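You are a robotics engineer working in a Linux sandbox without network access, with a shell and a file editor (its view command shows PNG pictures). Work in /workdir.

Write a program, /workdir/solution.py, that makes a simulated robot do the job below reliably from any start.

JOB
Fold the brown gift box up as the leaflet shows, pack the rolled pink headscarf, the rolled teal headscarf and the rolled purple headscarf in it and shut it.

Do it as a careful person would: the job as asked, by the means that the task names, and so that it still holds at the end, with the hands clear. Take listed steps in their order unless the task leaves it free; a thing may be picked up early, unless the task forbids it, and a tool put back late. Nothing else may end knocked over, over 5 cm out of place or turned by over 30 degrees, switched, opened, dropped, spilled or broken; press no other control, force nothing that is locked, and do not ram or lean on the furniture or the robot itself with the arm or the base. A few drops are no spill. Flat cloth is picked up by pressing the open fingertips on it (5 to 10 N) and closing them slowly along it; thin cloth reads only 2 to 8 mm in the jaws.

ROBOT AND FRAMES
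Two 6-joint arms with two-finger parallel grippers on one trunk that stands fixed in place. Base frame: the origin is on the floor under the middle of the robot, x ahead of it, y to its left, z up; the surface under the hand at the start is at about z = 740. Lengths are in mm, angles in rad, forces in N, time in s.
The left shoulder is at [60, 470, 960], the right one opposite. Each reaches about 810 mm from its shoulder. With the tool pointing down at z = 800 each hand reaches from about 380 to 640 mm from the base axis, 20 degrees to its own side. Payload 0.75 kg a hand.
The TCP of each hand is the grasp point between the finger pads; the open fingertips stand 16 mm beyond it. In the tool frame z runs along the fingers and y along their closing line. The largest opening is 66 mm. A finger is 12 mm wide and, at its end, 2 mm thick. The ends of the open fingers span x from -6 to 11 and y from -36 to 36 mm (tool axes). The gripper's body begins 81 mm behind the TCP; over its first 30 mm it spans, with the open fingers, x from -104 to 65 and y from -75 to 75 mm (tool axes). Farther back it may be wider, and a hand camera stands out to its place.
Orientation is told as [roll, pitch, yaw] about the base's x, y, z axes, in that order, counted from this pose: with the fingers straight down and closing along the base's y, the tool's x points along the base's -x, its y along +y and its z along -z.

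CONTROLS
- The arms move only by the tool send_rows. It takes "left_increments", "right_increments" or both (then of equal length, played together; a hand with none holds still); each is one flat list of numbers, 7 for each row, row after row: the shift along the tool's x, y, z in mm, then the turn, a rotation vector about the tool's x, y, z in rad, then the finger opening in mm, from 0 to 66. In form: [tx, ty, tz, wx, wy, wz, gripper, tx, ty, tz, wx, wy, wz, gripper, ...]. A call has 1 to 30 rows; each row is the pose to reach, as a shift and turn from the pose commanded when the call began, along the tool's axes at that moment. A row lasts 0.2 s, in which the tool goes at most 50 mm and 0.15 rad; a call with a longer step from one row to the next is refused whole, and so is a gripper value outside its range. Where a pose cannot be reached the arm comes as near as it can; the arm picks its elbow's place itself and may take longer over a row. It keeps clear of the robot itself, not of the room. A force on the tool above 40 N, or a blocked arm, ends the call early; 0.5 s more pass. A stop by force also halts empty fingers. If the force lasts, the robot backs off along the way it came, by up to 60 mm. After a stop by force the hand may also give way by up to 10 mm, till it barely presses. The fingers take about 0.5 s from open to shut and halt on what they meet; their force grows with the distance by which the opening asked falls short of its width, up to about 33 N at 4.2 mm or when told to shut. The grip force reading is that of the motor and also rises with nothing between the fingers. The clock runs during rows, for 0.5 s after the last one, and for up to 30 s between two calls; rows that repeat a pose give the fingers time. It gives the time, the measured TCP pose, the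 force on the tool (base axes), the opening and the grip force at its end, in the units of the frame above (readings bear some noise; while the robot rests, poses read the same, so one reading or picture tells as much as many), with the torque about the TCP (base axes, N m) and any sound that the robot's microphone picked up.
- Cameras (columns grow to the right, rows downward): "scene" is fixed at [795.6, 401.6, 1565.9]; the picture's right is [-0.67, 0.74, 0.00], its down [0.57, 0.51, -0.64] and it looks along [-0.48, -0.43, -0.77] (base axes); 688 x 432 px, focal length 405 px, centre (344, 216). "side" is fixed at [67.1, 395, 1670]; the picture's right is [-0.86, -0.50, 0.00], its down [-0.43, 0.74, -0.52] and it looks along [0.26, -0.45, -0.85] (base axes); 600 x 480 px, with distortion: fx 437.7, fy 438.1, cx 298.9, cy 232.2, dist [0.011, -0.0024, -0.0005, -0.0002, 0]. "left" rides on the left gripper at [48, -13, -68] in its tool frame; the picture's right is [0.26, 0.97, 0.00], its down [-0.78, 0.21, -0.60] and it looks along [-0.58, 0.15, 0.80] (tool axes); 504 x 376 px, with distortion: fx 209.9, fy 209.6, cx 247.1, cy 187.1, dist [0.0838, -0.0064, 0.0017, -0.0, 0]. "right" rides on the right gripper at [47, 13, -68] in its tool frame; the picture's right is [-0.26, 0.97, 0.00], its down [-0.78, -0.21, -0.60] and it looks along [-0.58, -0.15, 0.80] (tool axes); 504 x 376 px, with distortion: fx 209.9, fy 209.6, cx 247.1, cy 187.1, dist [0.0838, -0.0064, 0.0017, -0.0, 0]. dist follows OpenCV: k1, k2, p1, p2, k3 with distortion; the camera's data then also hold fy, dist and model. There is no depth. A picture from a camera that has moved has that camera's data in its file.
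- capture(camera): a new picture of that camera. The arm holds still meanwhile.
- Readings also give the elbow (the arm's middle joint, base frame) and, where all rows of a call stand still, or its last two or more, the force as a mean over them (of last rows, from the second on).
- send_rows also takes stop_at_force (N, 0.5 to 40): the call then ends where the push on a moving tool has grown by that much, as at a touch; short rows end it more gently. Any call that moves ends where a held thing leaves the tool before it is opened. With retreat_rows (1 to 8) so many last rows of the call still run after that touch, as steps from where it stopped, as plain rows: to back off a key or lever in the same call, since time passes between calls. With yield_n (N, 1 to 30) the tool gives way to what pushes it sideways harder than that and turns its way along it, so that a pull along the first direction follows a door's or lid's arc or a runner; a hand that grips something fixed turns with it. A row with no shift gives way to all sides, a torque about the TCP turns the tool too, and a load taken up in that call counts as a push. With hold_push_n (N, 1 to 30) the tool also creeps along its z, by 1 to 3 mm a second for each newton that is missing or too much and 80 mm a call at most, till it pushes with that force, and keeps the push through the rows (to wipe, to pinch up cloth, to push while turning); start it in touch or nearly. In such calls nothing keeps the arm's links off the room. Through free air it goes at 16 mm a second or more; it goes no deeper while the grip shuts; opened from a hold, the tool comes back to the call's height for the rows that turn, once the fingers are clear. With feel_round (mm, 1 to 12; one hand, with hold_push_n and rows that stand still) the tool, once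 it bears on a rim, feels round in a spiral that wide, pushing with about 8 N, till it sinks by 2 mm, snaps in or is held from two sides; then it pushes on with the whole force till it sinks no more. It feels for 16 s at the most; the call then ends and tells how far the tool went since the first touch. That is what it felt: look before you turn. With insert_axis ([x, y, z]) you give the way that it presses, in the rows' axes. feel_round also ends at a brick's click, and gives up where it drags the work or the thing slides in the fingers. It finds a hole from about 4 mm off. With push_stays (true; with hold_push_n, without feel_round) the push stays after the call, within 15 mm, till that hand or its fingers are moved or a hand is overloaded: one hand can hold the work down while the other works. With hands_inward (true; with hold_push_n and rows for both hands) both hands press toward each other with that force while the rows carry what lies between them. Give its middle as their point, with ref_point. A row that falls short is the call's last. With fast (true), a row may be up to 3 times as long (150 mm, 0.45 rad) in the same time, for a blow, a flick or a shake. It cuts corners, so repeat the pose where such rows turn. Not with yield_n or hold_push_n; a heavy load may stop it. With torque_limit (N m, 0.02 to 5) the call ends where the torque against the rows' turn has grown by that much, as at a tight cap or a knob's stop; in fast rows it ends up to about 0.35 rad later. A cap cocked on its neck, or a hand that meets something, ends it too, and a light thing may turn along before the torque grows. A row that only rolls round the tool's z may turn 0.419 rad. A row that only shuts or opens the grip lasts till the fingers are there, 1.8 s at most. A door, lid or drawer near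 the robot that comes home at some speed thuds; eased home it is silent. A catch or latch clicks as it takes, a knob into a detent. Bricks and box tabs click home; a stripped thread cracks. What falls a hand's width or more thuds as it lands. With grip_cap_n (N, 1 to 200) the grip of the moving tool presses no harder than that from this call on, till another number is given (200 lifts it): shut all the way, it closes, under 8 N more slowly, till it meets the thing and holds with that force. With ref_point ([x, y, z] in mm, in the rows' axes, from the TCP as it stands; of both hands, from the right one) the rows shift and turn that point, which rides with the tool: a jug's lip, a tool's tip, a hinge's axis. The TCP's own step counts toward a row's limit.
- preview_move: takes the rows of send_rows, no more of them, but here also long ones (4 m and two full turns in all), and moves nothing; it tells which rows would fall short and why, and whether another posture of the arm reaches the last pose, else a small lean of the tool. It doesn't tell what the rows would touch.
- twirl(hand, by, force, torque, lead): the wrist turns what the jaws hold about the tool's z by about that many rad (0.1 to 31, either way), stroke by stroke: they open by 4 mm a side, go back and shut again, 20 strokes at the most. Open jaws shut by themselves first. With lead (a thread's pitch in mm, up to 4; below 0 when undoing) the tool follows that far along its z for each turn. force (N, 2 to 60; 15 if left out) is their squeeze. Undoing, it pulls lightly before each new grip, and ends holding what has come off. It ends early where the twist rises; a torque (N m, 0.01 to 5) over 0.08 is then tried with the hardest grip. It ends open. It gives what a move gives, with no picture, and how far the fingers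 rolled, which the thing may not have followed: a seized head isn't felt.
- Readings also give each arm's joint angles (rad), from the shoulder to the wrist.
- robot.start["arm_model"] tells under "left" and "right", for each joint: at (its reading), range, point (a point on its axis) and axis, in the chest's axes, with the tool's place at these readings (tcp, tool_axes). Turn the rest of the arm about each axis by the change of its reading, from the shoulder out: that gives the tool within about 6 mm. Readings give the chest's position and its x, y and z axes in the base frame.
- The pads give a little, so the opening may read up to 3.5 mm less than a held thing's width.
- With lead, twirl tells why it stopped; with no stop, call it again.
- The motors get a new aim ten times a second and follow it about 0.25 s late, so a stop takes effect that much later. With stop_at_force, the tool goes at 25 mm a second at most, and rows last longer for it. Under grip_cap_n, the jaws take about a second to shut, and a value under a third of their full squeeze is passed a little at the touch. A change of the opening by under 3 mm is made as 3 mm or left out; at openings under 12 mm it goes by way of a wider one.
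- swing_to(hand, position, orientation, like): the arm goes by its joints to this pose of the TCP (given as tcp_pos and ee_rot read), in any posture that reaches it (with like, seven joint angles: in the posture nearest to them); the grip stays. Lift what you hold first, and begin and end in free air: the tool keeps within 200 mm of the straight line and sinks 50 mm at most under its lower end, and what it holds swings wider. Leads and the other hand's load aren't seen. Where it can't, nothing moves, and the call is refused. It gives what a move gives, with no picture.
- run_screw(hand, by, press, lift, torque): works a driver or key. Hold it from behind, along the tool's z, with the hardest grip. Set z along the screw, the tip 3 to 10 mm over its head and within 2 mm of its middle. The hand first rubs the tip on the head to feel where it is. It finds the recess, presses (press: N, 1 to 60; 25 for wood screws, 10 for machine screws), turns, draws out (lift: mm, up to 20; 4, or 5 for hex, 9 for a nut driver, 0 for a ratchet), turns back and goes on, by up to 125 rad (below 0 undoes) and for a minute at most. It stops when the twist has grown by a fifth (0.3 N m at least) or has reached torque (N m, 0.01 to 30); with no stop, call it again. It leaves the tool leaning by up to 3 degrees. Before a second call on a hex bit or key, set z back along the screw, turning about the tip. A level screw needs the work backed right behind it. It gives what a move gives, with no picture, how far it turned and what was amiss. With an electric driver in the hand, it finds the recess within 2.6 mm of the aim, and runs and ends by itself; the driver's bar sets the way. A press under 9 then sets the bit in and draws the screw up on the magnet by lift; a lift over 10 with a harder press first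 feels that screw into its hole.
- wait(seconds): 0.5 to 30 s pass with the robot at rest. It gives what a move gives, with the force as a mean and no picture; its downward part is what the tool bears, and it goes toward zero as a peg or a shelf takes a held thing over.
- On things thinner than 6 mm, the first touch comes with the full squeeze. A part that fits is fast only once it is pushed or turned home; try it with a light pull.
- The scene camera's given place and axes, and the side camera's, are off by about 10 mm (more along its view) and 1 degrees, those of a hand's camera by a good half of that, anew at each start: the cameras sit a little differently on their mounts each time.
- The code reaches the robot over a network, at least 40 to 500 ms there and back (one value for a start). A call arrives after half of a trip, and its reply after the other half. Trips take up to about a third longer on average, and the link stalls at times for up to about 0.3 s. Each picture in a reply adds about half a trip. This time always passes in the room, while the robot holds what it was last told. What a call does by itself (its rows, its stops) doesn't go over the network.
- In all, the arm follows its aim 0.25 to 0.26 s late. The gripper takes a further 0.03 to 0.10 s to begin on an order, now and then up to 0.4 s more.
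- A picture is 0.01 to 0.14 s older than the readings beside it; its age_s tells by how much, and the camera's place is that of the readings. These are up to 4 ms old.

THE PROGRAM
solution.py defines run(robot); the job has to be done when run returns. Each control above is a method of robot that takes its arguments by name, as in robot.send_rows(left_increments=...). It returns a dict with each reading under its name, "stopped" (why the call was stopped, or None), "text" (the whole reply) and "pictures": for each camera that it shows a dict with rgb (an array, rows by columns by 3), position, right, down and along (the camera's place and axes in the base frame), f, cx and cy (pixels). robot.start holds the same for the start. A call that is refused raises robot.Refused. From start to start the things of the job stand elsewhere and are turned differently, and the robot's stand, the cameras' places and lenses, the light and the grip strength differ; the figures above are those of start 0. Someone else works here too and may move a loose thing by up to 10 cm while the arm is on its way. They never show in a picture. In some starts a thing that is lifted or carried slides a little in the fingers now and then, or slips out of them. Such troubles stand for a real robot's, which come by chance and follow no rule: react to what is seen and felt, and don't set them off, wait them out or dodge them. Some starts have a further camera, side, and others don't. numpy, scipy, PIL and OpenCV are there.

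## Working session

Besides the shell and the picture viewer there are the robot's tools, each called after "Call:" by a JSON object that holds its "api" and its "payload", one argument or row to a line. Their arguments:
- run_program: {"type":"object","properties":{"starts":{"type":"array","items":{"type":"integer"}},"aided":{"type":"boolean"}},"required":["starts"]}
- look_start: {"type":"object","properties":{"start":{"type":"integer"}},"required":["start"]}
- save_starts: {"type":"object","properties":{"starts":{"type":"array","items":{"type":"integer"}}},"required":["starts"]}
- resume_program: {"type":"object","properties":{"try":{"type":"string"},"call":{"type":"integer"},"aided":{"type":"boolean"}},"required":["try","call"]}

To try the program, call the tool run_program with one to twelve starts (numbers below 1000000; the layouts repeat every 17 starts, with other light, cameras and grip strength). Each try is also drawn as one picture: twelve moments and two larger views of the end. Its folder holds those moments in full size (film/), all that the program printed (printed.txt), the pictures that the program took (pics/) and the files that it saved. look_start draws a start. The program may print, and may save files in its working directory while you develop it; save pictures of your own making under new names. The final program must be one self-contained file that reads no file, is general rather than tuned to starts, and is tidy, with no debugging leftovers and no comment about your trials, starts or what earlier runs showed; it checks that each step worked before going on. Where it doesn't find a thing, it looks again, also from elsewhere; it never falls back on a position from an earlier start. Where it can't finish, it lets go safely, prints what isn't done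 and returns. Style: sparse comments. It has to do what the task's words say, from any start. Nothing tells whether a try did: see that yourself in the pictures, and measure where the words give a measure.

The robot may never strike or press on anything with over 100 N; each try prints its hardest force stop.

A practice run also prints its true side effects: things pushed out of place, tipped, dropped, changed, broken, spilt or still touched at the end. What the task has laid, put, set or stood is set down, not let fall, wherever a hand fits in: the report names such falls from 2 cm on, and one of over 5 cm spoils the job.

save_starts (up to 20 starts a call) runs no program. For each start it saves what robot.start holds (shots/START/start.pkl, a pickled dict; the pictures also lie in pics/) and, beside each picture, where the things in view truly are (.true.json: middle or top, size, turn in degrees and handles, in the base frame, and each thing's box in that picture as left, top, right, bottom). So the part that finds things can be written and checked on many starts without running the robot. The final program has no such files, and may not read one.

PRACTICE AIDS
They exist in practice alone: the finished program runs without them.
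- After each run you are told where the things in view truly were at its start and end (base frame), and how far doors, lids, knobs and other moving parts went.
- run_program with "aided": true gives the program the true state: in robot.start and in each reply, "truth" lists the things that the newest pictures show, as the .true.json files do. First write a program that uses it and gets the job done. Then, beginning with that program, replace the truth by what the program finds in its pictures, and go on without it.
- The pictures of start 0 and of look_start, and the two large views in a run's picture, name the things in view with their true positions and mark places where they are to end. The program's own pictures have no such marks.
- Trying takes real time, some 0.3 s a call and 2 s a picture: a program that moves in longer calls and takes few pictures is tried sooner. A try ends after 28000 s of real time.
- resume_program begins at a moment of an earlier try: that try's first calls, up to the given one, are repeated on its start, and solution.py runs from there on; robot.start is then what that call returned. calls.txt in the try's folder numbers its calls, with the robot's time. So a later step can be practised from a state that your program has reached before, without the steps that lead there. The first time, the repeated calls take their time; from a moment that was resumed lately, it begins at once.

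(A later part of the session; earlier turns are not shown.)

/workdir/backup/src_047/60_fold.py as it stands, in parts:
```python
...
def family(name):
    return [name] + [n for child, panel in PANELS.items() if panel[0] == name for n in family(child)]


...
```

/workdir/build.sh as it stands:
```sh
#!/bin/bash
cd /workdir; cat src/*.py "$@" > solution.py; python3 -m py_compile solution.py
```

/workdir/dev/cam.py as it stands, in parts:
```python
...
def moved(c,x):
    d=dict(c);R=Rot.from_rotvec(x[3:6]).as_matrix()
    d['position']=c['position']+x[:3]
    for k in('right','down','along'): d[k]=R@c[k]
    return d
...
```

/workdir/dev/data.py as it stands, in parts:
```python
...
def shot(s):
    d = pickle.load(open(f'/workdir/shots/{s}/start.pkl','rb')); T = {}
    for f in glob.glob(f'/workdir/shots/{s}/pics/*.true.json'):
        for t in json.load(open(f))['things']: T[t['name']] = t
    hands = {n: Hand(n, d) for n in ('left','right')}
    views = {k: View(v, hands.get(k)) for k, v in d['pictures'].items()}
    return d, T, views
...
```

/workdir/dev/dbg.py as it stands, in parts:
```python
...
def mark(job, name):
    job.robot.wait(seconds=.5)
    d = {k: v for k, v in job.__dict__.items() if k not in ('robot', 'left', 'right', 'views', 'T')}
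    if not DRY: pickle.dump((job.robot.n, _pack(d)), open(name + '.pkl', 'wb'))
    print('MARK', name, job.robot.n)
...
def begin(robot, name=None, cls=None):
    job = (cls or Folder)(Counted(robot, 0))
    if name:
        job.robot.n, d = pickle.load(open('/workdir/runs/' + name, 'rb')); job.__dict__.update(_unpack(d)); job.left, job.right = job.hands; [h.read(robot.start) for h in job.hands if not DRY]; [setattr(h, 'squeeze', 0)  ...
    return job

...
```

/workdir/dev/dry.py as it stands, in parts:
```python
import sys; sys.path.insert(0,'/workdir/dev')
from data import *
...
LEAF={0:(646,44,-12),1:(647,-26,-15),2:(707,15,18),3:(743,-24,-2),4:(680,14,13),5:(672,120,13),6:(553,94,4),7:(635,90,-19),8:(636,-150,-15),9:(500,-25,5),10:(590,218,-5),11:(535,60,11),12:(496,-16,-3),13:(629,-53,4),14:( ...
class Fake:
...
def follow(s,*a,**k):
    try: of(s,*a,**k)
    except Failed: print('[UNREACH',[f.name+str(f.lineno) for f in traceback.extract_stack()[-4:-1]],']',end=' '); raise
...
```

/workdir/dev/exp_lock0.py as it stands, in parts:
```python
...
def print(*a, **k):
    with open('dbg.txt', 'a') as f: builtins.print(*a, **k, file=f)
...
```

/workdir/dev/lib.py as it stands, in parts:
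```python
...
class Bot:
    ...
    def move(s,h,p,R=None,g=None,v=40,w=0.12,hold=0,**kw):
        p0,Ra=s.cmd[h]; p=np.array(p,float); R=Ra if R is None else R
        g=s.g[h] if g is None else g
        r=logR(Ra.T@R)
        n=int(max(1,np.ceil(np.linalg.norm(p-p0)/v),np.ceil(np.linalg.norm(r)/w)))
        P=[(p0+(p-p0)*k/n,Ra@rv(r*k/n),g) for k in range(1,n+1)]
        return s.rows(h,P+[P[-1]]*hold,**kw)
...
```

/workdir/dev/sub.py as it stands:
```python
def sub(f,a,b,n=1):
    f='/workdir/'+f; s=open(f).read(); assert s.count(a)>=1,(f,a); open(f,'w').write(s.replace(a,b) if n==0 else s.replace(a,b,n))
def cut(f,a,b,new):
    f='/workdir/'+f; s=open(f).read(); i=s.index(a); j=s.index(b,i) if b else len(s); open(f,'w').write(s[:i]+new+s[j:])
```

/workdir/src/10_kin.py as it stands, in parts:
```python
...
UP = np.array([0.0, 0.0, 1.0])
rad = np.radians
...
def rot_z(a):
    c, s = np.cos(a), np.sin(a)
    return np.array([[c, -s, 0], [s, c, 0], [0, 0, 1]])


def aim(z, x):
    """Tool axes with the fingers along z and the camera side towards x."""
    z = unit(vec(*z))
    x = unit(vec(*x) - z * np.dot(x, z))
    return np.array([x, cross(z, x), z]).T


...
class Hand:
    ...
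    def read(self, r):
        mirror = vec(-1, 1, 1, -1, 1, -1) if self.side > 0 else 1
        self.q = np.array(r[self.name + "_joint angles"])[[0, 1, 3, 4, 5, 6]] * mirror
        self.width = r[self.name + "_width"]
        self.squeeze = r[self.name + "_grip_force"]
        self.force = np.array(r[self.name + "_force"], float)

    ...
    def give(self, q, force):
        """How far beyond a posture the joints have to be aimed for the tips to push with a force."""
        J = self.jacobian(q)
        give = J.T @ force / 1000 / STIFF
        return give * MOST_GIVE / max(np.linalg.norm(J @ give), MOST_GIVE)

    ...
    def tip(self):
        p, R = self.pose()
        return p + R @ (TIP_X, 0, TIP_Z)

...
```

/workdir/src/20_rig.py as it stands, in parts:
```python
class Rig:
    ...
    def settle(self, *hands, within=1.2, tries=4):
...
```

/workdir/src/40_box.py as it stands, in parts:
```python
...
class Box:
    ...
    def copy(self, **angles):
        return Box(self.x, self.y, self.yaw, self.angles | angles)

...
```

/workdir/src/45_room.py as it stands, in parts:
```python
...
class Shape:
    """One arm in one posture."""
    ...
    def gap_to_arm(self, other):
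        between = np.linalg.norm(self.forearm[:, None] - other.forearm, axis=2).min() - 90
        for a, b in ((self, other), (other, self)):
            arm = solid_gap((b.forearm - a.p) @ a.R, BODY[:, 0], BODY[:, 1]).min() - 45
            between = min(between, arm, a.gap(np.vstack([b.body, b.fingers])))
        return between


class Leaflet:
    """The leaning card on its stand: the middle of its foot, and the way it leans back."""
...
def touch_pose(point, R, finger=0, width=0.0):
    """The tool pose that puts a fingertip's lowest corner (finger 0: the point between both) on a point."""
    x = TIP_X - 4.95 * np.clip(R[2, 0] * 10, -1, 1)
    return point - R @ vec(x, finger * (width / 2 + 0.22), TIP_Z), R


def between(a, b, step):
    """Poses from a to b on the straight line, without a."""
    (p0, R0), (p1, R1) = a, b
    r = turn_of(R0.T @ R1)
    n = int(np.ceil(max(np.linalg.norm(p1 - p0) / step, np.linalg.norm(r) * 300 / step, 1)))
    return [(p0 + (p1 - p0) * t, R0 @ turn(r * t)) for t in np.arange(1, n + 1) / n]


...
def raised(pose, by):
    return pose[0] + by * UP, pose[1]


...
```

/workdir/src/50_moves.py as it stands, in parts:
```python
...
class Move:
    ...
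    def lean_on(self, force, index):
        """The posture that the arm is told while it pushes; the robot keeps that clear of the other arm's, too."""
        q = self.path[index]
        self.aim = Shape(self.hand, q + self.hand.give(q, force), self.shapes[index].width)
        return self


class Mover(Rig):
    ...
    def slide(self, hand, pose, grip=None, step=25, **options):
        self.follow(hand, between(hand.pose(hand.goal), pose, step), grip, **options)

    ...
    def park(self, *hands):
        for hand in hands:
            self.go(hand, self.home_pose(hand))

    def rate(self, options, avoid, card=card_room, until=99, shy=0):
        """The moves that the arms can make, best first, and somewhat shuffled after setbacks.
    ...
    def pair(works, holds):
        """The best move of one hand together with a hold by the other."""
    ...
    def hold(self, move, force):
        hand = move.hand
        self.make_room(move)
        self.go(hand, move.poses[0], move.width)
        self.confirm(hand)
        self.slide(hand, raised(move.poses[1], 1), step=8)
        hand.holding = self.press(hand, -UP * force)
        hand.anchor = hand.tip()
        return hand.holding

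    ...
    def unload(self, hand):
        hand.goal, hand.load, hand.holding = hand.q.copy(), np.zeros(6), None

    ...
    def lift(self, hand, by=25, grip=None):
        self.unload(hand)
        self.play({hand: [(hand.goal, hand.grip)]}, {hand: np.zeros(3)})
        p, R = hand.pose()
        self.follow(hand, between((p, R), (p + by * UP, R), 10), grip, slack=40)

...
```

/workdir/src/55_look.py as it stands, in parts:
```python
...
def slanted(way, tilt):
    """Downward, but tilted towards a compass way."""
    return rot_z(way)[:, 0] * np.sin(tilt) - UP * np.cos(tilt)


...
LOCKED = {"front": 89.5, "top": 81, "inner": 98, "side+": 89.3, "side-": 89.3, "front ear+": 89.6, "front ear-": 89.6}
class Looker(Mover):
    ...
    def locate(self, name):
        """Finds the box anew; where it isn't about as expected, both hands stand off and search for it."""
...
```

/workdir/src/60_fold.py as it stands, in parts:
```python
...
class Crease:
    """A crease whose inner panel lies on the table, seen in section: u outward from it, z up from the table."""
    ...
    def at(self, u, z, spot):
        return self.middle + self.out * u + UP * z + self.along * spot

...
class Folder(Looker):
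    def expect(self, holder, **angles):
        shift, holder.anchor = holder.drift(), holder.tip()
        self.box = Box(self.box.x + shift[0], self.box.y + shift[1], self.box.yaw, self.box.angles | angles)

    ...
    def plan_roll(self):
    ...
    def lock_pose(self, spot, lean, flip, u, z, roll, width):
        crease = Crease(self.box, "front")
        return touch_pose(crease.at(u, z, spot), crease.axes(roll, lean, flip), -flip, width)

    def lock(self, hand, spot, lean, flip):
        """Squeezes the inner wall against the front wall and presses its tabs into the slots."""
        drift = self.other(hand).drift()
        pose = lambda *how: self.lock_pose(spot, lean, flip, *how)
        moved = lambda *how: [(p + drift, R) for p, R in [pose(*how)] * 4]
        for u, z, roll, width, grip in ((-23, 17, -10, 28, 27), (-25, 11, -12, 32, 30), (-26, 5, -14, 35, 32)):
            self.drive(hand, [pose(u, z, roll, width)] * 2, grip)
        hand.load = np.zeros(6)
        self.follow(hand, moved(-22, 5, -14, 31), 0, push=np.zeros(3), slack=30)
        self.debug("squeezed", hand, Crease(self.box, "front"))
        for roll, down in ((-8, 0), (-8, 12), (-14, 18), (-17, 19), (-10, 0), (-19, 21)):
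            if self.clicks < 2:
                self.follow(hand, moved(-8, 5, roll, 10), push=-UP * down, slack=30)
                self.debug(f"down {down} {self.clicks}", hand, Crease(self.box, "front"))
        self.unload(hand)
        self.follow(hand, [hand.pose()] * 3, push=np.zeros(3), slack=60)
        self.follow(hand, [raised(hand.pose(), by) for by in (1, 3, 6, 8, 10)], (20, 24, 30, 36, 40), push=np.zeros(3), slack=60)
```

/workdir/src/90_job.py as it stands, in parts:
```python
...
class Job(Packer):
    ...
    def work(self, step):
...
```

```bash
cd /workdir; cat > /tmp/e.py <<'EOF'
import sys; sys.path.insert(0,'/workdir/dev')
from sub import *
cut('src/60_fold.py','        for roll, down in ((-8, 0), (-8, 12)',None,'''        for roll, down in ((-8, 0), (-8, 12), (-14, 18), (-17, 20)):
            if self.clicks < 2:
                self.follow(hand, moved(-8, 5, roll, 10), push=-UP * down, slack=30)
                self.debug(f"down {down} {self.clicks}", hand, Crease(self.box, "front"))
        if self.clicks < 2:
            self.seat(hand, spot, lean, flip)
        self.unload(hand)
        self.follow(hand, [hand.pose()] * 3, push=np.zeros(3), slack=60)
        self.follow(hand, [raised(hand.pose(), by) for by in (1, 3, 6, 8, 10)], (20, 24, 30, 36, 40), push=np.zeros(3), slack=60)

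    def plan_seat(self, hand, spot, lean, flip):
        pinches = [Move(hand, [self.lock_pose(s, lean, flip, -8, 15, -6, 10)], 13, abs(s - spot) / 30) for s in range(-60, 61, 20)]
        presses = []
        for x, tilt, way, turned in product((-78, -55, 55, 78), (15, 28, 40), (-70, -50, -30, -10), (1, -1)):
            R = aim(slanted(rad(way), rad(tilt)), rot_z(rad(way))[:, 1] * turned)
            pose = touch_pose(self.box.at(x, -65.5, 53), R)
            presses.append(Move(self.other(hand), [raised(pose, 25), pose], 0, tilt / 12 - way / 25))
        standing = self.standing(family("front"))
        return self.pair(self.rate(pinches, standing), [m.lean_on(-30 * UP, -1) for m in self.rate(presses, standing, shy=11)])

    def seat(self, hand, spot, lean, flip):
        """For stiff tabs: one hand pinches the double wall off its middle, and the other bears on its top."""
        other = self.other(hand)
        self.expect(other, **LOCKED)
        score, pinch, press = self.plan_seat(hand, spot, lean, flip)
        here = self.lock_pose(spot, lean, flip, -8, 10, -6, 10)
        self.follow(hand, [here] * 3, push=np.zeros(3), slack=30)
        self.follow(hand, [here] * 3 + between(here, pinch.poses[0], 8), 14)
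        self.settle(hand, within=3)
        self.follow(hand, pinch.poses * 4, 0)
        hand.holding, hand.anchor = self.press(hand, -UP * 12), hand.tip()
        self.debug(f"pinched {score:.0f}", hand, Crease(self.box, "front"))
        self.lift(other, 60)
        self.hold(press, 18)
        self.debug(f"bearing {self.clicks} {(other.tip() - self.box.at(0, 0, 0)) @ self.box.R}", other)
        for down in (26, 32):
            if self.clicks < 2:
                self.press(other, -UP * down)
                self.debug(f"bearing {self.clicks} {(other.tip() - self.box.at(0, 0, 0)) @ self.box.R}", other)
        self.lift(other, 30)
        self.park(other)
''')
EOF
python3 /tmp/e.py; ./build.sh
cat > dev/t_top.py <<'EOF'
import sys; sys.path.insert(0,'/workdir/dev')
from dry import *
d,T,_=shot(0); job=Job(Fake(d))
ang={'side+':85,'side-':85,'front ear+':82,'front ear-':82,'back ear+':80,'back ear-':80,'top':52}
for k,place in ((14,(378,-47,4)),(14,(362,31,-1)),(9,(366,26,1)),(12,(370,-25,0)),(6,(385,-25,-4)),(11,(390,-25,0)),(1,(398,-22,1)),(3,(400,-40,5))):
    l=LEAF[k]; job.leaflet=Leaflet(l[0],l[1],rad(l[2])); job.box=Box(*place[:2],rad(place[2]),ang)
    try: s,work,hold=job.plan_roll()
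    except Failed as e: print(k,e); continue
    print(k,place,round(s),work.how)
    job.box=job.box.copy(**LOCKED)
    for flip in (1,-1):
        t=time.time()
        try:
            s,a,b=job.plan_seat(job.right,0,work.how[1],flip)
            loc=lambda m:((m.poses[-1][0]+m.poses[-1][1]@(2.6,0,16)-job.box.at(0,0,0))@job.box.R)
            print('   ',flip,round(s,1),'room',round(a.room),round(b.room),round(a.shapes[0].gap_to_arm(b.shapes[-1])),'to holder',round(a.shapes[0].gap_to_arm(hold.shapes[-1])),loc(a),loc(b),b.poses[0][1][:,2]*10,round(time.time()-t,1))
        except Failed as e: print('   ',flip,e)
EOF
python3 dev/t_top.py
```

```text
14 (378, -47, 4) -1 (0, 0, -1)
    1 0.7 room 16 14 11 to holder 22 [ 60.  -68.7  15.5] [-78.  -65.5  53. ] [ 4.1 -4.9 -7.7] 0.2
    -1 8.6 room 16 14 22 to holder 22 [ 40.  -68.7  15.5] [-78.  -65.5  53. ] [ 2.2 -1.3 -9.7] 0.1
14 (362, 31, -1) -1 (-20, 0, -1)
    1 -6.8 room 16 8 3 to holder 24 [ 60.  -68.7  15.5] [-78.  -65.5  53. ] [ 3.  -3.6 -8.8] 0.2
    -1 9.3 room 16 13 26 to holder 23 [ 40.  -68.7  15.5] [-78.  -65.5  53. ] [ 2.5 -0.4 -9.7] 0.1
9 (366, 26, 1) 0 (0, 0, -1)
    1 -6.6 room 16 -1 2 to holder 23 [ 60.  -68.7  15.5] [-78.  -65.5  53. ] [ 4.1 -2.3 -8.8] 0.2
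    -1 9.3 room 16 13 25 to holder 23 [ 40.  -68.7  15.5] [-78.  -65.5  53. ] [ 2.5 -0.4 -9.7] 0.1
12 (370, -25, 0) -1 (-20, 0, -1)
    1 -1.8 room 16 6 12 to holder 23 [ 60.  -68.7  15.5] [-78.  -65.5  53. ] [ 4.1 -4.9 -7.7] 0.2
    -1 9.3 room 16 13 26 to holder 23 [ 40.  -68.7  15.5] [-78.  -65.5  53. ] [ 2.5 -0.4 -9.7] 0.1
6 (385, -25, -4) -4 (0, -12, -1)
    1 6.2 room 16 14 18 to holder 28 [ 55.2 -68.6  16.6] [-78.  -65.5  53. ] [ 3.  -3.6 -8.8] 0.1
    -1 10.4 room 22 13 15 to holder 20 [ -4.8 -68.6  16.6] [-78.  -65.5  53. ] [ 2.5 -0.4 -9.7] 0.1
11 (390, -25, 0) 1 (0, 0, -1)
    1 1.8 room 16 14 12 to holder 23 [ 60.  -68.7  15.5] [-78.  -65.5  53. ] [ 4.1 -4.9 -7.7] 0.2
    -1 9.3 room 16 13 22 to holder 23 [ 40.  -68.7  15.5] [-78.  -65.5  53. ] [ 2.5 -0.4 -9.7] 0.1
1 (398, -22, 1) 0 (0, 0, -1)
    1 1.5 room 16 14 12 to holder 23 [ 60.  -68.7  15.5] [-78.  -65.5  53. ] [ 4.1 -4.9 -7.7] 0.2
    -1 9.3 room 16 13 18 to holder 23 [ 40.  -68.7  15.5] [-78.  -65.5  53. ] [ 2.5 -0.4 -9.7] 0.1
3 (400, -40, 5) -1 (0, 0, -1)
    1 5.8 room 16 13 20 to holder 21 [ 60.  -68.7  15.5] [-78.  -65.5  53. ] [ 5.6 -3.2 -7.7] 0.1
    -1 8.9 room 19 13 30 to holder 21 [ 20.  -68.7  15.5] [-78.  -65.5  53. ] [ 4.6 -0.8 -8.8] 0.1
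```

```bash
cd /workdir; cat > dev/exp_lock1.py <<'EOF'
import builtins
def print(*a, **k):
    with open('dbg.txt', 'a') as f: builtins.print(*a, **k, file=f)
def run(robot):
    self = job = begin(robot, '064_start65/q1.pkl', Job); hand = job.right; spot, lean, flip = job.how; drift = job.drift0
    pose = lambda *how: self.lock_pose(spot, lean, flip, *how)
    moved = lambda *how: [(p + drift, R) for p, R in [pose(*how)] * 4]
    try:
        for roll, down in ((-8, 0), (-8, 12), (-14, 18), (-17, 20)):
            if self.clicks < 2:
                self.follow(hand, moved(-8, 5, roll, 10), push=-UP * down, slack=30)
                self.debug(f"down {down} {self.clicks}", hand, Crease(self.box, "front"))
        mark(job, 'q3')
        if self.clicks < 2:
            self.seat(hand, spot, lean, flip)
        self.unload(hand)
        self.follow(hand, [hand.pose()] * 3, push=np.zeros(3), slack=60)
        self.follow(hand, [raised(hand.pose(), by) for by in (1, 3, 6, 8, 10)], (20, 24, 30, 36, 40), push=np.zeros(3), slack=60)
        self.expect(job.left, **LOCKED)
        self.lift(hand, 70)
        self.lift(job.left, 25)
        job.locate('front')
    finally:
        builtins.print(open('dbg.txt').read())
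EOF
./build.sh dev/dbg.py dev/exp_lock1.py
```

```text
(no output)
```

Call:
{"api": "resume_program", "payload": {
  "try": "064_start65",
  "call": 776,
  "aided": true
}}

```text
start 65: the program crashed; ended at 1515 s after 23 calls; force stops 0; side effects: scarf box front is still touched; scarf box inner is still touched; picture: runs/065_start65/film.png
truly, at the start (base frame, mm): brown gift box middle [248.0, -14.0, 741.0], turned -10.0 degrees; rolled pink headscarf middle [344.0, 351.0, 752.0], turned 117.0 degrees; brown gift box inside top [249.0, -12.0, 743.0], turned -10.0 degrees; rolled teal headscarf middle [341.0, -264.0, 752.0], turned 95.0 degrees; rolled purple headscarf middle [259.0, -446.0, 752.0], turned 130.0 degrees; brown gift box right back ear middle [384.0, 58.0, 741.0], turned to 0.0 degrees (shut 90.0, open 0.0); brown gift box back wall middle [265.0, 80.0, 741.0], turned to -0.0 degrees (shut 90.0, open 0.0); brown gift box right lid wing middle [390.0, 153.0, 741.0], turned to 0.0 degrees (shut 90.0, open 0.0); brown gift box right side middle [367.0, -35.0, 741.0], turned to 0.0 degrees (shut 90.0, open 0.0); brown gift box lid middle [281.0, 169.0, 741.0], turned to -0.0 degrees (shut 90.0, open 0.0); brown gift box lid flap middle [296.0, 254.0, 741.0], turned to 0.0 degrees (shut 90.0, open 0.0); brown gift box left back ear middle [147.0, 101.0, 741.0], turned to 0.0 degrees (shut 90.0, open 0.0); brown gift box right front ear middle [350.0, -131.0, 741.0], turned to -0.0 degrees (shut 90.0, open 0.0); brown gift box left lid wing middle [173.0, 192.0, 741.0], turned to 0.0 degrees (shut 90.0, open 0.0); brown gift box front wall middle [232.0, -108.0, 741.0], turned to -0.0 degrees (shut 90.0, open 0.0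); brown gift box left side middle [130.0, 7.0, 741.0], turned to 0.0 degrees (shut 90.0, open 0.0)
truly, at the end (base frame, mm): brown gift box middle [378.0, -48.0, 741.0], turned 3.0 degrees; rolled pink headscarf middle [344.0, 351.0, 752.0], turned 117.0 degrees; brown gift box inside top [378.0, -46.0, 743.0], turned 3.0 degrees; rolled teal headscarf middle [387.0, -423.0, 752.0], turned -180.0 degrees; rolled purple headscarf middle [259.0, -446.0, 752.0], turned 130.0 degrees; brown gift box right front ear middle [450.0, -112.0, 766.0], turned to 90.0 degrees (shut 90.0, open 0.0); brown gift box inner wall middle [382.0, -113.0, 768.0], turned to 105.9 degrees (shut 90.0, open 0.0); brown gift box front wall middle [382.0, -119.0, 766.0], turned to 90.5 degrees (shut 90.0, open 0.0); brown gift box wall top middle [382.0, -116.0, 790.0], turned to 74.4 degrees (shut 90.0, open 0.0); brown gift box right side middle [475.0, -43.0, 766.0], turned to 88.6 degrees (shut 90.0, open 0.0); brown gift box left front ear middle [314.0, -120.0, 766.0], turned to 90.0 degrees (shut 90.0, open 0.0); brown gift box left side middle [281.0, -54.0, 766.0], turned to 88.6 degrees (shut 90.0, open 0.0); brown gift box right back ear middle [444.0, 29.0, 766.0], turned to 79.8 degrees (shut 90.0, open 0.0); brown gift box left back ear middle [304.0, 20.0, 766.0], turned to 82.1 degrees (shut 90.0, open 0.0); brown gift box back wall middle [373.0, 48.0, 741.0], turned to 0.0 degrees (shut 90.0, open 0.0); leaflet middle [621.0, -90.0, 873.0], turned -72.0 degrees
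truly, parts that move: brown gift box right back ear turns from 90 (shut) to 0 (open) degrees: 0 at the start, 0 to 82.6 on the way, 79.8 at the end; brown gift box back wall turns from 90 (shut) to 0 (open) degrees: -0 at the start, -0 to 2.8 on the way, 0 at the end; brown gift box right lid wing turns from 90 (shut) to 0 (open) degrees: 0 at the start, 0 to 0 on the way, 0 at the end; brown gift box right side turns from 90 (shut) to 0 (open) degrees: 0 at the start, 0 to 88.6 on the way, 88.6 at the end; brown gift box lid turns from 90 (shut) to 0 (open) degrees: -0 at the start, -0.1 to -0 on the way, 0 at the end; brown gift box lid flap turns from 90 (shut) to 0 (open) degrees: 0 at the start, 0 to 0 on the way, 0 at the end; brown gift box left back ear turns from 90 (shut) to 0 (open) degrees: 0 at the start, 0 to 82.1 on the way, 82.1 at the end; brown gift box right front ear turns from 90 (shut) to 0 (open) degrees: -0 at the start, -0 to 110.2 on the way, 90 at the end
  778 down 0 0 tips [-7.2 11.2  2.4 12.4] w9.2/0 g21 F[ 2.9  1.9 -3.8] d[-0.1 -1.5] H[ 1.7 -0.4 15.2] [378.0, -48.0] 4.0 1 {'back': 0.6, 'back ear+': 80.6}
  780 down 12 0 tips [-6.7  9.3  2.9 10.5] w9.2/0 g21 F[ 1.4 -2.9 13.7] d[-0.1 -1.5] H[ 2.  -1.7 15.1] [378.0, -48.0] 4.0  {}
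  782 down 18 0 tips [-6.9  7.5  6.3 10.6] w13.1/0 g28 F[-0.9 -4.8 19.5] d[-0.4 -1.1] H[ 0.  -0.6 15. ] [378.0, -48.0] 4.0  {'inner': 107.4, 'top': 72.8}
  784 down 20 0 tips [-7.2  6.2  8.2 10.8] w15.6/0 g28 F[-2.3 -7.6 22.4] d[-0.4 -1.1] H[ 0.2 -0.1 15.6] [378.0, -48.0] 4.0  {'inner': 106.3, 'top': 73.9}
MARK q3 785
  793 pinched 9 tips [-8.  15.2  1.4 16.2] w9.0/0 g28 F[ 0.7  0.4 10.1] d[-0.1 -0.4] H[ 0.4 -1.1 15.8] [378.0, -48.0] 3.0  {}
  TROUBLE 797 ['left hand out of reach, approached as far as the arm can: row 22 (row 22: the arm would meet the other arm; short by 4.0 mm and 0.0 rad)', 'head pan, tilt: [-0.021, 0.974]']

Traceback (most recent call last):
  File "solution.py", line 2549, in run
    self.seat(hand, spot, lean, flip)
    ~~~~~~~~~^^^^^^^^^^^^^^^^^^^^^^^^
  File "solution.py", line 1857, in seat
    self.hold(press, 18)
    ~~~~~~~~~^^^^^^^^^^^
  File "solution.py", line 1214, in hold
    self.go(hand, move.poses[0], move.width)
    ~~~~~~~^^^^^^^^^^^^^^^^^^^^^^^^^^^^^^^^^
  File "solution.py", line 1139, in go
    self.play({hand: [(x, min(grip, hand.grip) if near else grip) for x, near in zip(path, early)]})
    ~~~~~~~~~^^^^^^^^^^^^^^^^^^^^^^^^^^^^^^^^^^^^^^^^^^^^^^^^^^^^^^^^^^^^^^^^^^^^^^^^^^^^^^^^^^^^^^^
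  File "solution.py", line 207, in play
    self.stream({h: list(zip(aims[h], [grip for _, grip in paths[h]])) for h in paths}, options)
    ~~~~~~~~~~~^^^^^^^^^^^^^^^^^^^^^^^^^^^^^^^^^^^^^^^^^^^^^^^^^^^^^^^^^^^^^^^^^^^^^^^^^^^^^^^^^
  File "solution.py", line 253, in stream
    raise Failed(reply["stopped"] or "a pose was out of reach")
<run_path>.Failed: a pose was out of reach
```

```bash
cd /workdir; tail -12 runs/065_start65/log.txt | cut -c1-220; cat dev/dry.py | head -60; tail -3 runs/065_start65/calls.txt | cut -c1-300
```

```text
787 t1492 l tip[379.1  -4.9 747.8] m1.2 o32 F[-0.2  1.9 17.5] w35.4 g0 q5=0.54 | r tip[ 426.  -111.1  762.8] m42.0 o3 F[-3.4 -2.1  1.6] w14.5 g0 q5=1.16 
788 t1493 l tip[379.1  -4.9 747.8] m1.2 o32 F[-0.2  1.6 17. ] w35.4 g0 q5=0.54 | r tip[ 428.5 -110.4  760.2] m6.3 o7 F[-2.2 -2.8  1.9] w14.7 g1 q5=1.15 
789 t1494 l tip[379.1  -4.9 747.8] m1.2 o32 F[-0.4  0.6 17.2] w35.4 g0 q5=0.54 | r tip[ 422.3 -112.8  753.5] m4.3 o6 F[ 0.7 -0.2  0.7] w14.5 g0 q5=1.16 
790 t1495 l tip[379.1  -4.9 747.8] m1.2 o32 F[-0.1  2.2 17. ] w35.4 g0 q5=0.54 | r tip[ 426.4 -112.9  755.7] m0.6 o7 F[-0.8 -0.2  0. ] w14.5 g0 q5=1.16 
791 t1497 l tip[379.7  -5.4 748.4] m1.9 o33 F[ 0.2  0.5 15.8] w35.6 g0 q5=0.54 | r tip[ 426.9 -112.3  755.7] m1.3 o2 F[2.9 1.7 1.1] w9.0 g28 q5=1.16 
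792 t1498 l tip[379.7  -5.4 748.4] m1.9 o33 F[ 0.4 -1.1 15.8] w35.6 g0 q5=0.54 | r tip[ 426.7 -112.6  755.7] m0.9 o19 F[ 0.7  0.4 10.1] w9.0 g28 q5=1.16 
794 t1499 l tip[379.   -6.4 749. ] m1.3 o14 F[-0.2 -2.1 -2.4] w35.4 g0 q5=0.54 | r tip[ 426.4 -112.9  755.7] m0.5 o19 F[ 0.1  0.5 10.2] w9.0 g28 q5=1.16 
795 t1501 l tip[380.1  -8.2 818.1] m70.0 o8 F[ 2.3 -2.1 -1.5] w35.6 g0 q5=0.58 | r tip[ 426.9 -112.3  756.2] m1.4 o20 F[0.8 0.2 9.9] w9.0 g28 q5=1.16 
796 t1508 l tip[350.6 250.3 992.8] m346.8 o7 F[-1.8  1.2 -1.1] w0.0 g22 q5=1.33 | r tip[ 426.9 -113.3  755.7] m1.1 o19 F[ 1.4  1.2 10.6] w9.0 g28 q5=1.16 
797 t1513 l tip[ 285.7 -105.9  878.2] m178.1 o61 F[-1.4  6.4 -0.2] w0.0 g23 q5=1.31 | r tip[ 426.9 -113.3  755.7] m1.1 o19 F[ 1.2  1.3 10.8] w9.0 g28 q5=1.16 
798 t1514 l tip[ 285.3 -104.5  870.2] m8.4 o8 F[-0.2  0.3  1. ] w0.0 g22 q5=1.31 | r tip[ 426.9 -113.3  755.7] m1.1 o19 F[ 1.4  0.6 11.1] w9.0 g28 q5=1.16 
799 t1515 l tip[ 285.1 -103.9  868.8] m9.9 o9 F[ 0.6 -2.1  1.1] w0.0 g22 q5=1.31 | r tip[ 426.9 -113.3  755.7] m0.0 o0 F[-1.3 -1.   8.6] w9.0 g27 q5=1.16 
import sys; sys.path.insert(0,'/workdir/dev')
from data import *
import solution as S, multiprocessing as mp, traceback, io, contextlib
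LEAF={0:(646,44,-12),1:(647,-26,-15),2:(707,15,18),3:(743,-24,-2),4:(680,14,13),5:(672,120,13),6:(553,94,4),7:(635,90,-19),8:(636,-150,-15),9:(500,-25,5),10:(590,218,-5),11:(535,60,11),12:(496,-16,-3),13:(629,-53,4),14:(536,-121,18),15:(670,-73,-3),16:(681,-60,-9)}
class Fake:
    class Refused(Exception): pass
    def __init__(s,d): s.start=d; s.r=dict(d,stopped=None,text='',truth=[]); s.n=0
    def __getattr__(s,n):
        def f(**k): s.n+=1; return s.r
        return f
def note(self,reply):
    for h in self.hands: h.q=h.aimed+h.sag-BAND*h.way-h.load; h.width=max(h.grip,40*h.laden); h.force=np.zeros(3)
    return reply
Rig.note=note; Mover.press=lambda s,h,f: f; Mover.debug=lambda *a,**k: None; Rig.realign=lambda s: None
Hand.drift=lambda s: np.zeros(3)
of=Mover.follow
def follow(s,*a,**k):
    try: of(s,*a,**k)
    except Failed: print('[UNREACH',[f.name+str(f.lineno) for f in traceback.extract_stack()[-4:-1]],']',end=' '); raise
Mover.follow=follow
Looker.picture=lambda s,c: s
def locate(s,name):
    n=len(s.box_views(name))
    if s.box.angles['back']==50: s.box=s.box.copy(**s.seen)
    if n<2: print(f'[{name}: {n} views]',end=' ')
Looker.locate=locate; Looker.peek=lambda s,*n: None; Looker.confirm=lambda s,h: None; Packer.still_there=lambda *a: None; _lock=Folder.lock; Folder.lock=lambda s,*a: (_lock(s,*a),setattr(s,"locked",True))
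def one(k):
    d,T,_=shot(k); job=Job(Fake(d)); b=T['brown gift box']; job.box=Box(*b['centre'][:2],rad(b['yaw'])); l=LEAF[k%17]; job.leaflet=Leaflet(l[0],l[1],rad(l[2]))
    job.scarves={n:Scarf(*T[f'rolled {n} headscarf']['centre'][:2],rad(T[f'rolled {n} headscarf']['yaw'])) for n in HUES}
    job.table=(PLAN[...,0]>job.things()[:-1,0].min()-20)&(abs(PLAN[...,1])<600)
    S.find_scarf=lambda v,n: job.scarves[n] and Scarf(**vars(job.scarves[n]))
    out=io.StringIO(); t=time.time()
    od,oc=job.drag,job.carry
    job.drag=lambda tr,av:(print(f'>{tr[-1].x:.0f},{tr[-1].y:.0f},{tr[-1].yaw*57.3:.0f}',end=' '),od(tr,av))
    def carry(n,tg):
        s,a,b=job.plan_carry(n,tg); print(f'{n[:2]}{a.hand.name[0].upper()}{a.how[:2]}{s:.0f}@{b.how.x:.0f},{b.how.y:.0f}'.replace(' ',''),end=' '); oc(n,tg)
    job.carry=carry
    with contextlib.redirect_stdout(out):
        try:
            job.park(*job.hands)
            for st in job.steps():
                if st.plan:
                    a=st.act; st.act=lambda a=a,st=st:(print(f'{st.plan()[0]:.0f}',end=' '),a())
                job.work(st)
        except Exception as e: print('FAIL',st.title,e, '' if isinstance(e,Failed) else traceback.format_exc()[-700:])
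    return f'{k:2}: {out.getvalue()} {job.robot.n}c {time.time()-t:.0f}s'
if __name__=='__main__':
    with mp.Pool() as P:
        for o in P.imap(one,[int(a) for a in sys.argv[1:]] or range(17)): print(o,flush=True)
797 1513.1 s send_rows
798 1514.1 s swing_to
799 1515.0 s swing_to
```

View /workdir/runs/065_start65/film.png

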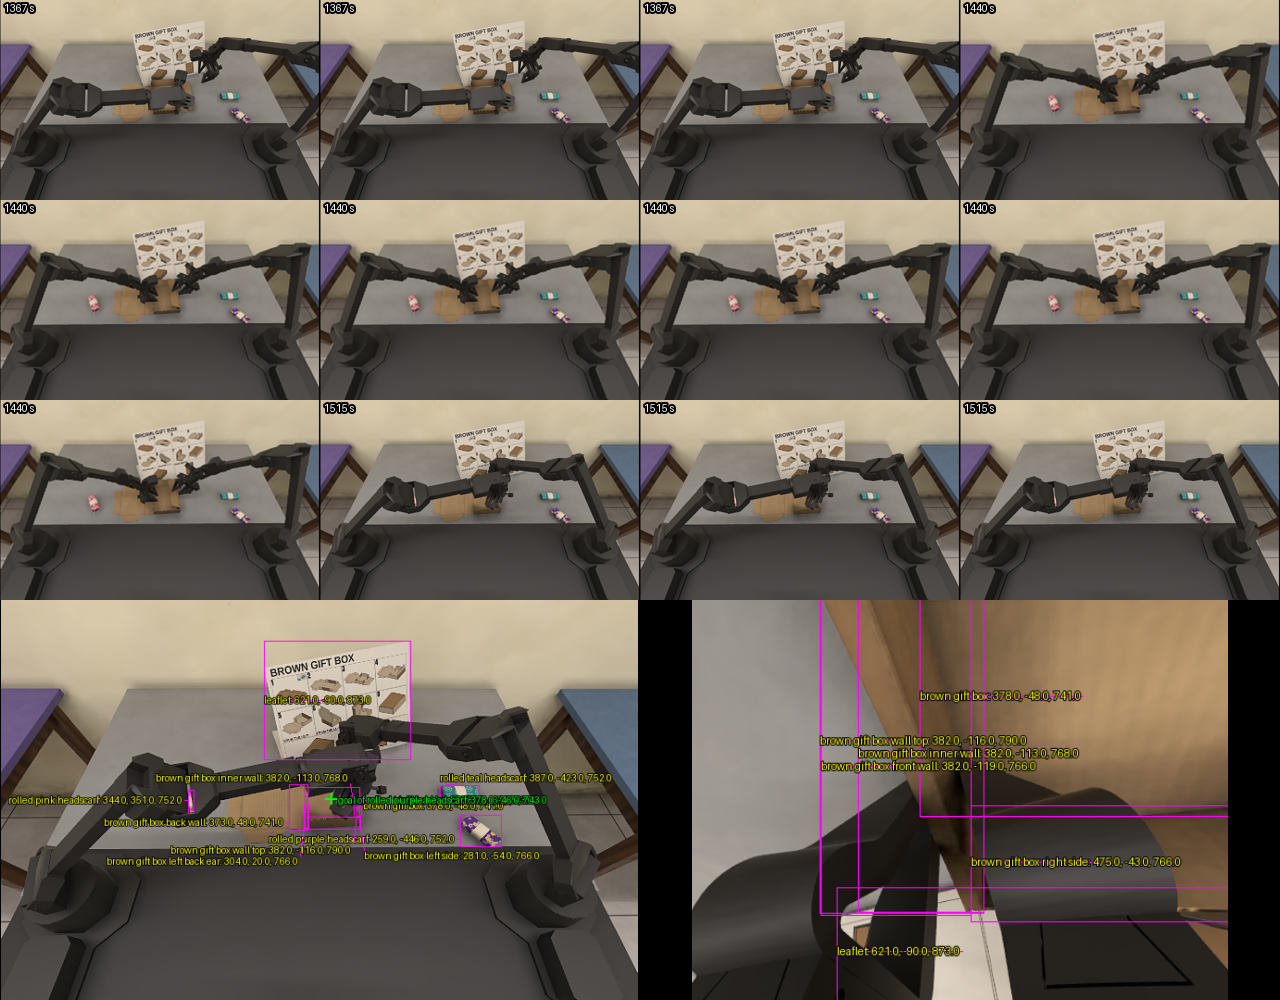

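```bash
cd /workdir; cat > /tmp/t.py <<'EOF'
import sys; sys.path.insert(0,'/workdir/dev')
from dry import *
import pickle, copy
np.set_printoptions(precision=1,suppress=True,linewidth=170)
S.DRY=True
d,T,_=shot(0)
job=S.begin(Fake(d),'065_start65/q3.pkl',Job)
job.box=job.box.copy(**LOCKED)
s,a,b=job.plan_seat(job.right,*job.how)
L,R=job.left,job.right
print(L.offset*57.3,L.shift,R.offset*57.3,R.shift)
def nom(h):
    n=copy.copy(h); n.offset=np.zeros(6); n.shift=np.zeros(3); n.lean=np.eye(3); return n
for i in (0,1):
  for f in (0,12):
    qr=a.path[0]+R.give(a.path[0],-UP*f)
    print(i,f,'true',Shape(L,b.path[i],0).gap_to_arm(Shape(R,qr,9)),'nominal',Shape(nom(L),b.path[i],0).gap_to_arm(Shape(nom(R),qr,9)))
A,B=Shape(nom(L),b.path[0],0),Shape(nom(R),a.path[0],9)
print(A.p,A.R,B.p,B.R,sep='\n'); print(A.forearm[0],B.forearm[0],np.linalg.norm(A.forearm[0]-B.forearm[0]))
EOF
python3 /tmp/t.py; grep -rh "would meet" runs/05*/dbg.txt runs/06*/dbg.txt | cut -c1-200 | head
```

```text
[-0.2  0.3  0.2  1.4 -0.5  0.7] [ 0.1 -1.8  1.8] [ 0.2  0.   0.2 -0.5 -1.   0.1] [-0.1  1.8 -0.6]
0 0 true 12.547424613700905 nominal 12.943034394078197
0 12 true 0.7100127000637784 nominal 1.261310635075489
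1 0 true 17.306557266077913 nominal 21.488846872685123
1 12 true 16.58756430970302 nominal 16.983940525854983
[ 300.3 -115.8  835. ]
[[ 0.5  0.9  0.2]
 [ 0.9 -0.5 -0.1]
 [-0.   0.2 -1. ]]
[ 426.5 -113.6  771.9]
[[-1.  -0.1 -0. ]
 [-0.1  1.  -0.1]
 [ 0.  -0.1 -1. ]]
[ 260.6  -88.4 1028.8] [429.1 -91.9 970.4] 178.32818376618684
  TROUBLE 451 ["left hand out of reach, approached as far as the arm can: row 1 (row 1: the arm would meet the robot's body; short by 5.0 mm and 0.0 rad)"]
  TROUBLE 75 ["left hand out of reach, approached as far as the arm can: row 1 (row 1: the arm would meet the robot's body; short by 3.0 mm and 0.0 rad)"]
  TROUBLE 135 ["left hand out of reach, approached as far as the arm can: row 1 (row 1: the arm would meet the robot's body; short by 8.0 mm and 0.017 rad)"]
  TROUBLE 797 ['left hand out of reach, approached as far as the arm can: row 22 (row 22: the arm would meet the other arm; short by 4.0 mm and 0.0 rad)', 'head pan, tilt: [-0.021, 0.974]']
```

```bash
cd /workdir; cat > /tmp/e.py <<'EOF'
import sys; sys.path.insert(0,'/workdir/dev')
from sub import *
cut('src/60_fold.py','    def plan_seat','    def seat','''    def plan_seat(self, hand, spot, lean, flip):
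        pinches = [Move(hand, [self.lock_pose(s, lean, flip, -8, 15, -6, 10)], 13, abs(s - spot) / 80) for s in range(-60, 61, 20)]
        presses = []
        for x, tilt, way, turned in product((-78, -55, 55, 78), (15, 28, 40), (-70, -50, -30, -10), (1, -1)):
            R = aim(slanted(rad(way), rad(tilt)), rot_z(rad(way))[:, 1] * turned)
            pose = touch_pose(self.box.at(x, -65.5, 53), R)
            presses.append(Move(self.other(hand), [raised(pose, by) for by in (20, 45, 0)], 0, tilt / 25 - way / 40))
        standing = self.standing(family("front"))
        return self.pair([m.lean_on(-30 * UP, -1) for m in self.rate(presses, standing, shy=11)],
                         [m.lean_on(-12 * UP, -1) for m in self.rate(pinches, standing)])

''')
sub('src/60_fold.py','score, pinch, press = self.plan_seat','score, press, pinch = self.plan_seat')
sub('src/50_moves.py','''        self.slide(hand, raised(move.poses[1], 1), step=8)
        hand.holding = self.press''','''        self.slide(hand, raised(move.poses[1], 1), step=8)
        hand.holding = self.press''')
sub('src/60_fold.py','[raised(pose, by) for by in (20, 45, 0)]','[raised(pose, by) for by in (20, 0, 45)]')
sub('src/60_fold.py','m.lean_on(-30 * UP, -1) for m in self.rate(presses','m.lean_on(-30 * UP, 1) for m in self.rate(presses')
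sub('dev/t_top.py','s,a,b=job.plan_seat','s,b,a=job.plan_seat')
sub('dev/t_top.py',"round(a.shapes[0].gap_to_arm(b.shapes[-1])),","[round(a.shapes[0].gap_to_arm(x)) for x in b.shapes],round(a.aim.gap_to_arm(b.shapes[0])),")
EOF
python3 /tmp/e.py; ./build.sh; python3 dev/t_top.py
```

```text
14 (378, -47, 4) -1 (0, 0, -1)
    1 1.2 room 16 14 [18, 11, 22] 17 to holder 22 [ 60.  -68.7  15.5] [-78.  -65.5  98. ] [ 4.1 -4.9 -7.7] 0.2
    -1 9.8 room 16 13 [34, 43, 22] 24 to holder 22 [ 40.  -68.7  15.5] [-78.  -65.5  98. ] [ 4.1 -2.3 -8.8] 0.1
14 (362, 31, -1) -1 (-20, 0, -1)
    1 -4.6 room 16 8 [1, 3, 8] 7 to holder 24 [ 60.  -68.7  15.5] [-78.  -65.5  98. ] [ 3.  -3.6 -8.8] 0.2
    -1 9.9 room 16 14 [28, 38, 15] 17 to holder 24 [ 60.  -68.7  15.5] [-78.  -65.5  98. ] [ 2.2 -1.3 -9.7] 0.2
9 (366, 26, 1) 0 (0, 0, -1)
    1 -4.6 room 16 -1 [9, 5, 5] 0 to holder 23 [ 60.  -68.7  15.5] [-55.  -65.5  98. ] [ 5.6 -3.2 -7.7] 0.3
    -1 9.7 room 16 14 [23, 25, 18] 19 to holder 23 [ 40.  -68.7  15.5] [-78.  -65.5  98. ] [ 3.  -3.6 -8.8] 0.2
12 (370, -25, 0) -1 (-20, 0, -1)
    1 2.0 room 16 6 [21, 12, 24] 19 to holder 23 [ 60.  -68.7  15.5] [-78.  -65.5  98. ] [ 4.1 -4.9 -7.7] 0.2
    -1 10.3 room 16 14 [30, 38, 17] 20 to holder 23 [ 60.  -68.7  15.5] [-78.  -65.5  98. ] [ 2.2 -1.3 -9.7] 0.1
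6 (385, -25, -4) -4 (0, -12, -1)
    1 9.3 room 16 14 [22, 18, 27] 26 to holder 28 [ 55.2 -68.6  16.6] [-78.  -65.5  98. ] [ 3.  -3.6 -8.8] 0.1
    -1 10.9 room 16 13 [36, 33, 22] 25 to holder 22 [ 35.2 -68.6  16.6] [-78.  -65.5  98. ] [ 2.5 -0.4 -9.7] 0.1
11 (390, -25, 0) 1 (0, 0, -1)
    1 4.7 room 16 14 [21, 12, 24] 19 to holder 23 [ 60.  -68.7  15.5] [-78.  -65.5  98. ] [ 4.1 -4.9 -7.7] 0.2
    -1 10.3 room 16 13 [34, 50, 19] 22 to holder 23 [ 40.  -68.7  15.5] [-78.  -65.5  98. ] [ 4.6 -0.8 -8.8] 0.1
1 (398, -22, 1) 0 (0, 0, -1)
    1 4.9 room 16 8 [29, 21, 27] 23 to holder 23 [ 60.  -68.7  15.5] [-78.  -65.5  98. ] [ 5.6 -3.2 -7.7] 0.2
    -1 10.3 room 16 13 [31, 46, 16] 19 to holder 23 [ 40.  -68.7  15.5] [-78.  -65.5  98. ] [ 4.6 -0.8 -8.8] 0.1
3 (400, -40, 5) -1 (0, 0, -1)
    1 9.2 room 16 13 [25, 20, 25] 21 to holder 21 [ 60.  -68.7  15.5] [-78.  -65.5  98. ] [ 5.6 -3.2 -7.7] 0.1
    -1 10.1 room 16 13 [37, 50, 19] 25 to holder 22 [ 60.  -68.7  15.5] [-78.  -65.5  98. ] [ 4.6 -0.8 -8.8] 0.1
```

```bash
cd /workdir; ./build.sh dev/dbg.py dev/exp_lock1.py
```

```text
(no output)
```

Call:
{"api": "resume_program", "payload": {
  "try": "064_start65",
  "call": 776,
  "aided": true
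}}

```text
start 65: the program ran to its end; ended at 1563 s after 48 calls; force stops 0; side effects: none; picture: runs/066_start65/film.png
truly, at the start (base frame, mm): brown gift box middle [248.0, -14.0, 741.0], turned -10.0 degrees; rolled pink headscarf middle [344.0, 351.0, 752.0], turned 117.0 degrees; brown gift box inside top [249.0, -12.0, 743.0], turned -10.0 degrees; rolled teal headscarf middle [341.0, -264.0, 752.0], turned 95.0 degrees; rolled purple headscarf middle [259.0, -446.0, 752.0], turned 130.0 degrees; brown gift box right back ear middle [384.0, 58.0, 741.0], turned to 0.0 degrees (shut 90.0, open 0.0); brown gift box back wall middle [265.0, 80.0, 741.0], turned to -0.0 degrees (shut 90.0, open 0.0); brown gift box right lid wing middle [390.0, 153.0, 741.0], turned to 0.0 degrees (shut 90.0, open 0.0); brown gift box right side middle [367.0, -35.0, 741.0], turned to 0.0 degrees (shut 90.0, open 0.0); brown gift box lid middle [281.0, 169.0, 741.0], turned to -0.0 degrees (shut 90.0, open 0.0); brown gift box lid flap middle [296.0, 254.0, 741.0], turned to 0.0 degrees (shut 90.0, open 0.0); brown gift box left back ear middle [147.0, 101.0, 741.0], turned to 0.0 degrees (shut 90.0, open 0.0); brown gift box right front ear middle [350.0, -131.0, 741.0], turned to -0.0 degrees (shut 90.0, open 0.0); brown gift box left lid wing middle [173.0, 192.0, 741.0], turned to 0.0 degrees (shut 90.0, open 0.0); brown gift box front wall middle [232.0, -108.0, 741.0], turned to -0.0 degrees (shut 90.0, open 0.0); brown gift box left side middle [130.0, 7.0, 741.0], turned to 0.0 degrees (shut 90.0, open 0.0)
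truly, at the end (base frame, mm): brown gift box middle [379.0, -48.0, 742.0], turned 4.0 degrees; rolled pink headscarf middle [344.0, 351.0, 752.0], turned 117.0 degrees; brown gift box inside top [379.0, -46.0, 743.0], turned 4.0 degrees; rolled teal headscarf middle [387.0, -423.0, 752.0], turned -180.0 degrees; rolled purple headscarf middle [259.0, -446.0, 752.0], turned 130.0 degrees; brown gift box left side middle [282.0, -54.0, 766.0], turned to 88.8 degrees (shut 90.0, open 0.0); brown gift box wall top middle [383.0, -116.0, 790.0], turned to 79.2 degrees (shut 90.0, open 0.0); brown gift box left front ear middle [315.0, -120.0, 766.0], turned to 89.6 degrees (shut 90.0, open 0.0); brown gift box left back ear middle [304.0, 20.0, 766.0], turned to 82.1 degrees (shut 90.0, open 0.0); brown gift box inner wall middle [383.0, -112.0, 767.0], turned to 99.8 degrees (shut 90.0, open 0.0); brown gift box front wall middle [383.0, -119.0, 766.0], turned to 89.5 degrees (shut 90.0, open 0.0); brown gift box back wall middle [373.0, 48.0, 742.0], turned to -0.0 degrees (shut 90.0, open 0.0); brown gift box right back ear middle [444.0, 29.0, 766.0], turned to 79.8 degrees (shut 90.0, open 0.0); brown gift box right side middle [476.0, -42.0, 766.0], turned to 88.8 degrees (shut 90.0, open 0.0); brown gift box left lid wing middle [257.0, 134.0, 742.0], turned to 0.0 degrees (shut 90.0, open 0.0); brown gift box lid middle [367.0, 138.0, 742.0], turned to 0.0 degrees (shut 90.0, open 0.0)
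truly, parts that move: brown gift box right back ear turns from 90 (shut) to 0 (open) degrees: 0 at the start, 0 to 82.3 on the way, 79.8 at the end; brown gift box back wall turns from 90 (shut) to 0 (open) degrees: -0 at the start, -0 to 2.8 on the way, -0 at the end; brown gift box right lid wing turns from 90 (shut) to 0 (open) degrees: 0 at the start, 0 to 0 on the way, 0 at the end; brown gift box right side turns from 90 (shut) to 0 (open) degrees: 0 at the start, 0 to 88.8 on the way, 88.8 at the end; brown gift box lid turns from 90 (shut) to 0 (open) degrees: -0 at the start, -0.1 to -0 on the way, 0 at the end; brown gift box lid flap turns from 90 (shut) to 0 (open) degrees: 0 at the start, 0 to 0 on the way, 0 at the end; brown gift box left back ear turns from 90 (shut) to 0 (open) degrees: 0 at the start, 0 to 82.1 on the way, 82.1 at the end; brown gift box right front ear turns from 90 (shut) to 0 (open) degrees: -0 at the start, -0 to 89.6 on the way, 89.6 at the end
  778 down 0 0 tips [-6.8 11.   2.8 12.1] w9.2/0 g21 F[ 2.9  2.  -4.1] d[-0.1 -1.5] H[ 1.7 -0.4 15.3] [378.0, -48.0] 4.0 1 {'back': 0.6, 'back ear+': 80.6}
  780 down 12 0 tips [-6.2  9.3  3.3 10.5] w9.2/0 g21 F[ 1.7 -2.6 12.9] d[-0.1 -1.5] H[ 1.9 -1.4 15.2] [378.0, -48.0] 4.0  {}
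  782 down 18 0 tips [-6.5  6.9  6.9 10.1] w13.3/0 g28 F[-2.  -6.8 19.5] d[-0.4 -1.1] H[-0.1 -0.5 15.1] [378.0, -48.0] 4.0  {'inner': 107.2, 'top': 73.1}
  784 down 20 0 tips [-7.2  6.8  8.2 11.3] w15.6/0 g28 F[-2.  -7.7 22.5] d[-0.4 -1.1] H[ 0.1  0.1 15.8] [378.0, -48.0] 4.0  {'inner': 106.3, 'top': 74.0}
MARK q3 785
  792 pinched 10 tips [-8.3 13.9  1.1 14.9] w9.0/0 g28 F[-1.   0.7 12.4] d[-0.2  0.2] H[ 1.3 -1.5 14.8] [379.0, -48.0] 4.0  {}
  801 bearing 0 [-76.3 -64.2  53.6] w0.0/0 g22 F[-1.6  5.2 20.4] d[ 0.2 -0. ] H[ 0.1  1.7 10. ] [379.0, -48.0] 4.0  {'inner': 101.9, 'top': 78.5, 'side+': 88.8}
  803 bearing 2 [-77.2 -64.2  52.5] w0.0/0 g22 F[-1.6  3.9 25.6] d[0.4 0.2] H[-0.1  1.3 10.4] [379.0, -48.0] 4.0  {'inner': 100.7, 'top': 79.8}
 L824 front 3v 0.68 [ 0.8  0.6 -0.1] {'front': 90, 'top': 81, 'inner': 98, 'side+': 89, 'front ear+': 90, 'side-': 89, 'front ear-': 90, 'back ear-': 85}  err [0.1 0.7 0.3]
```

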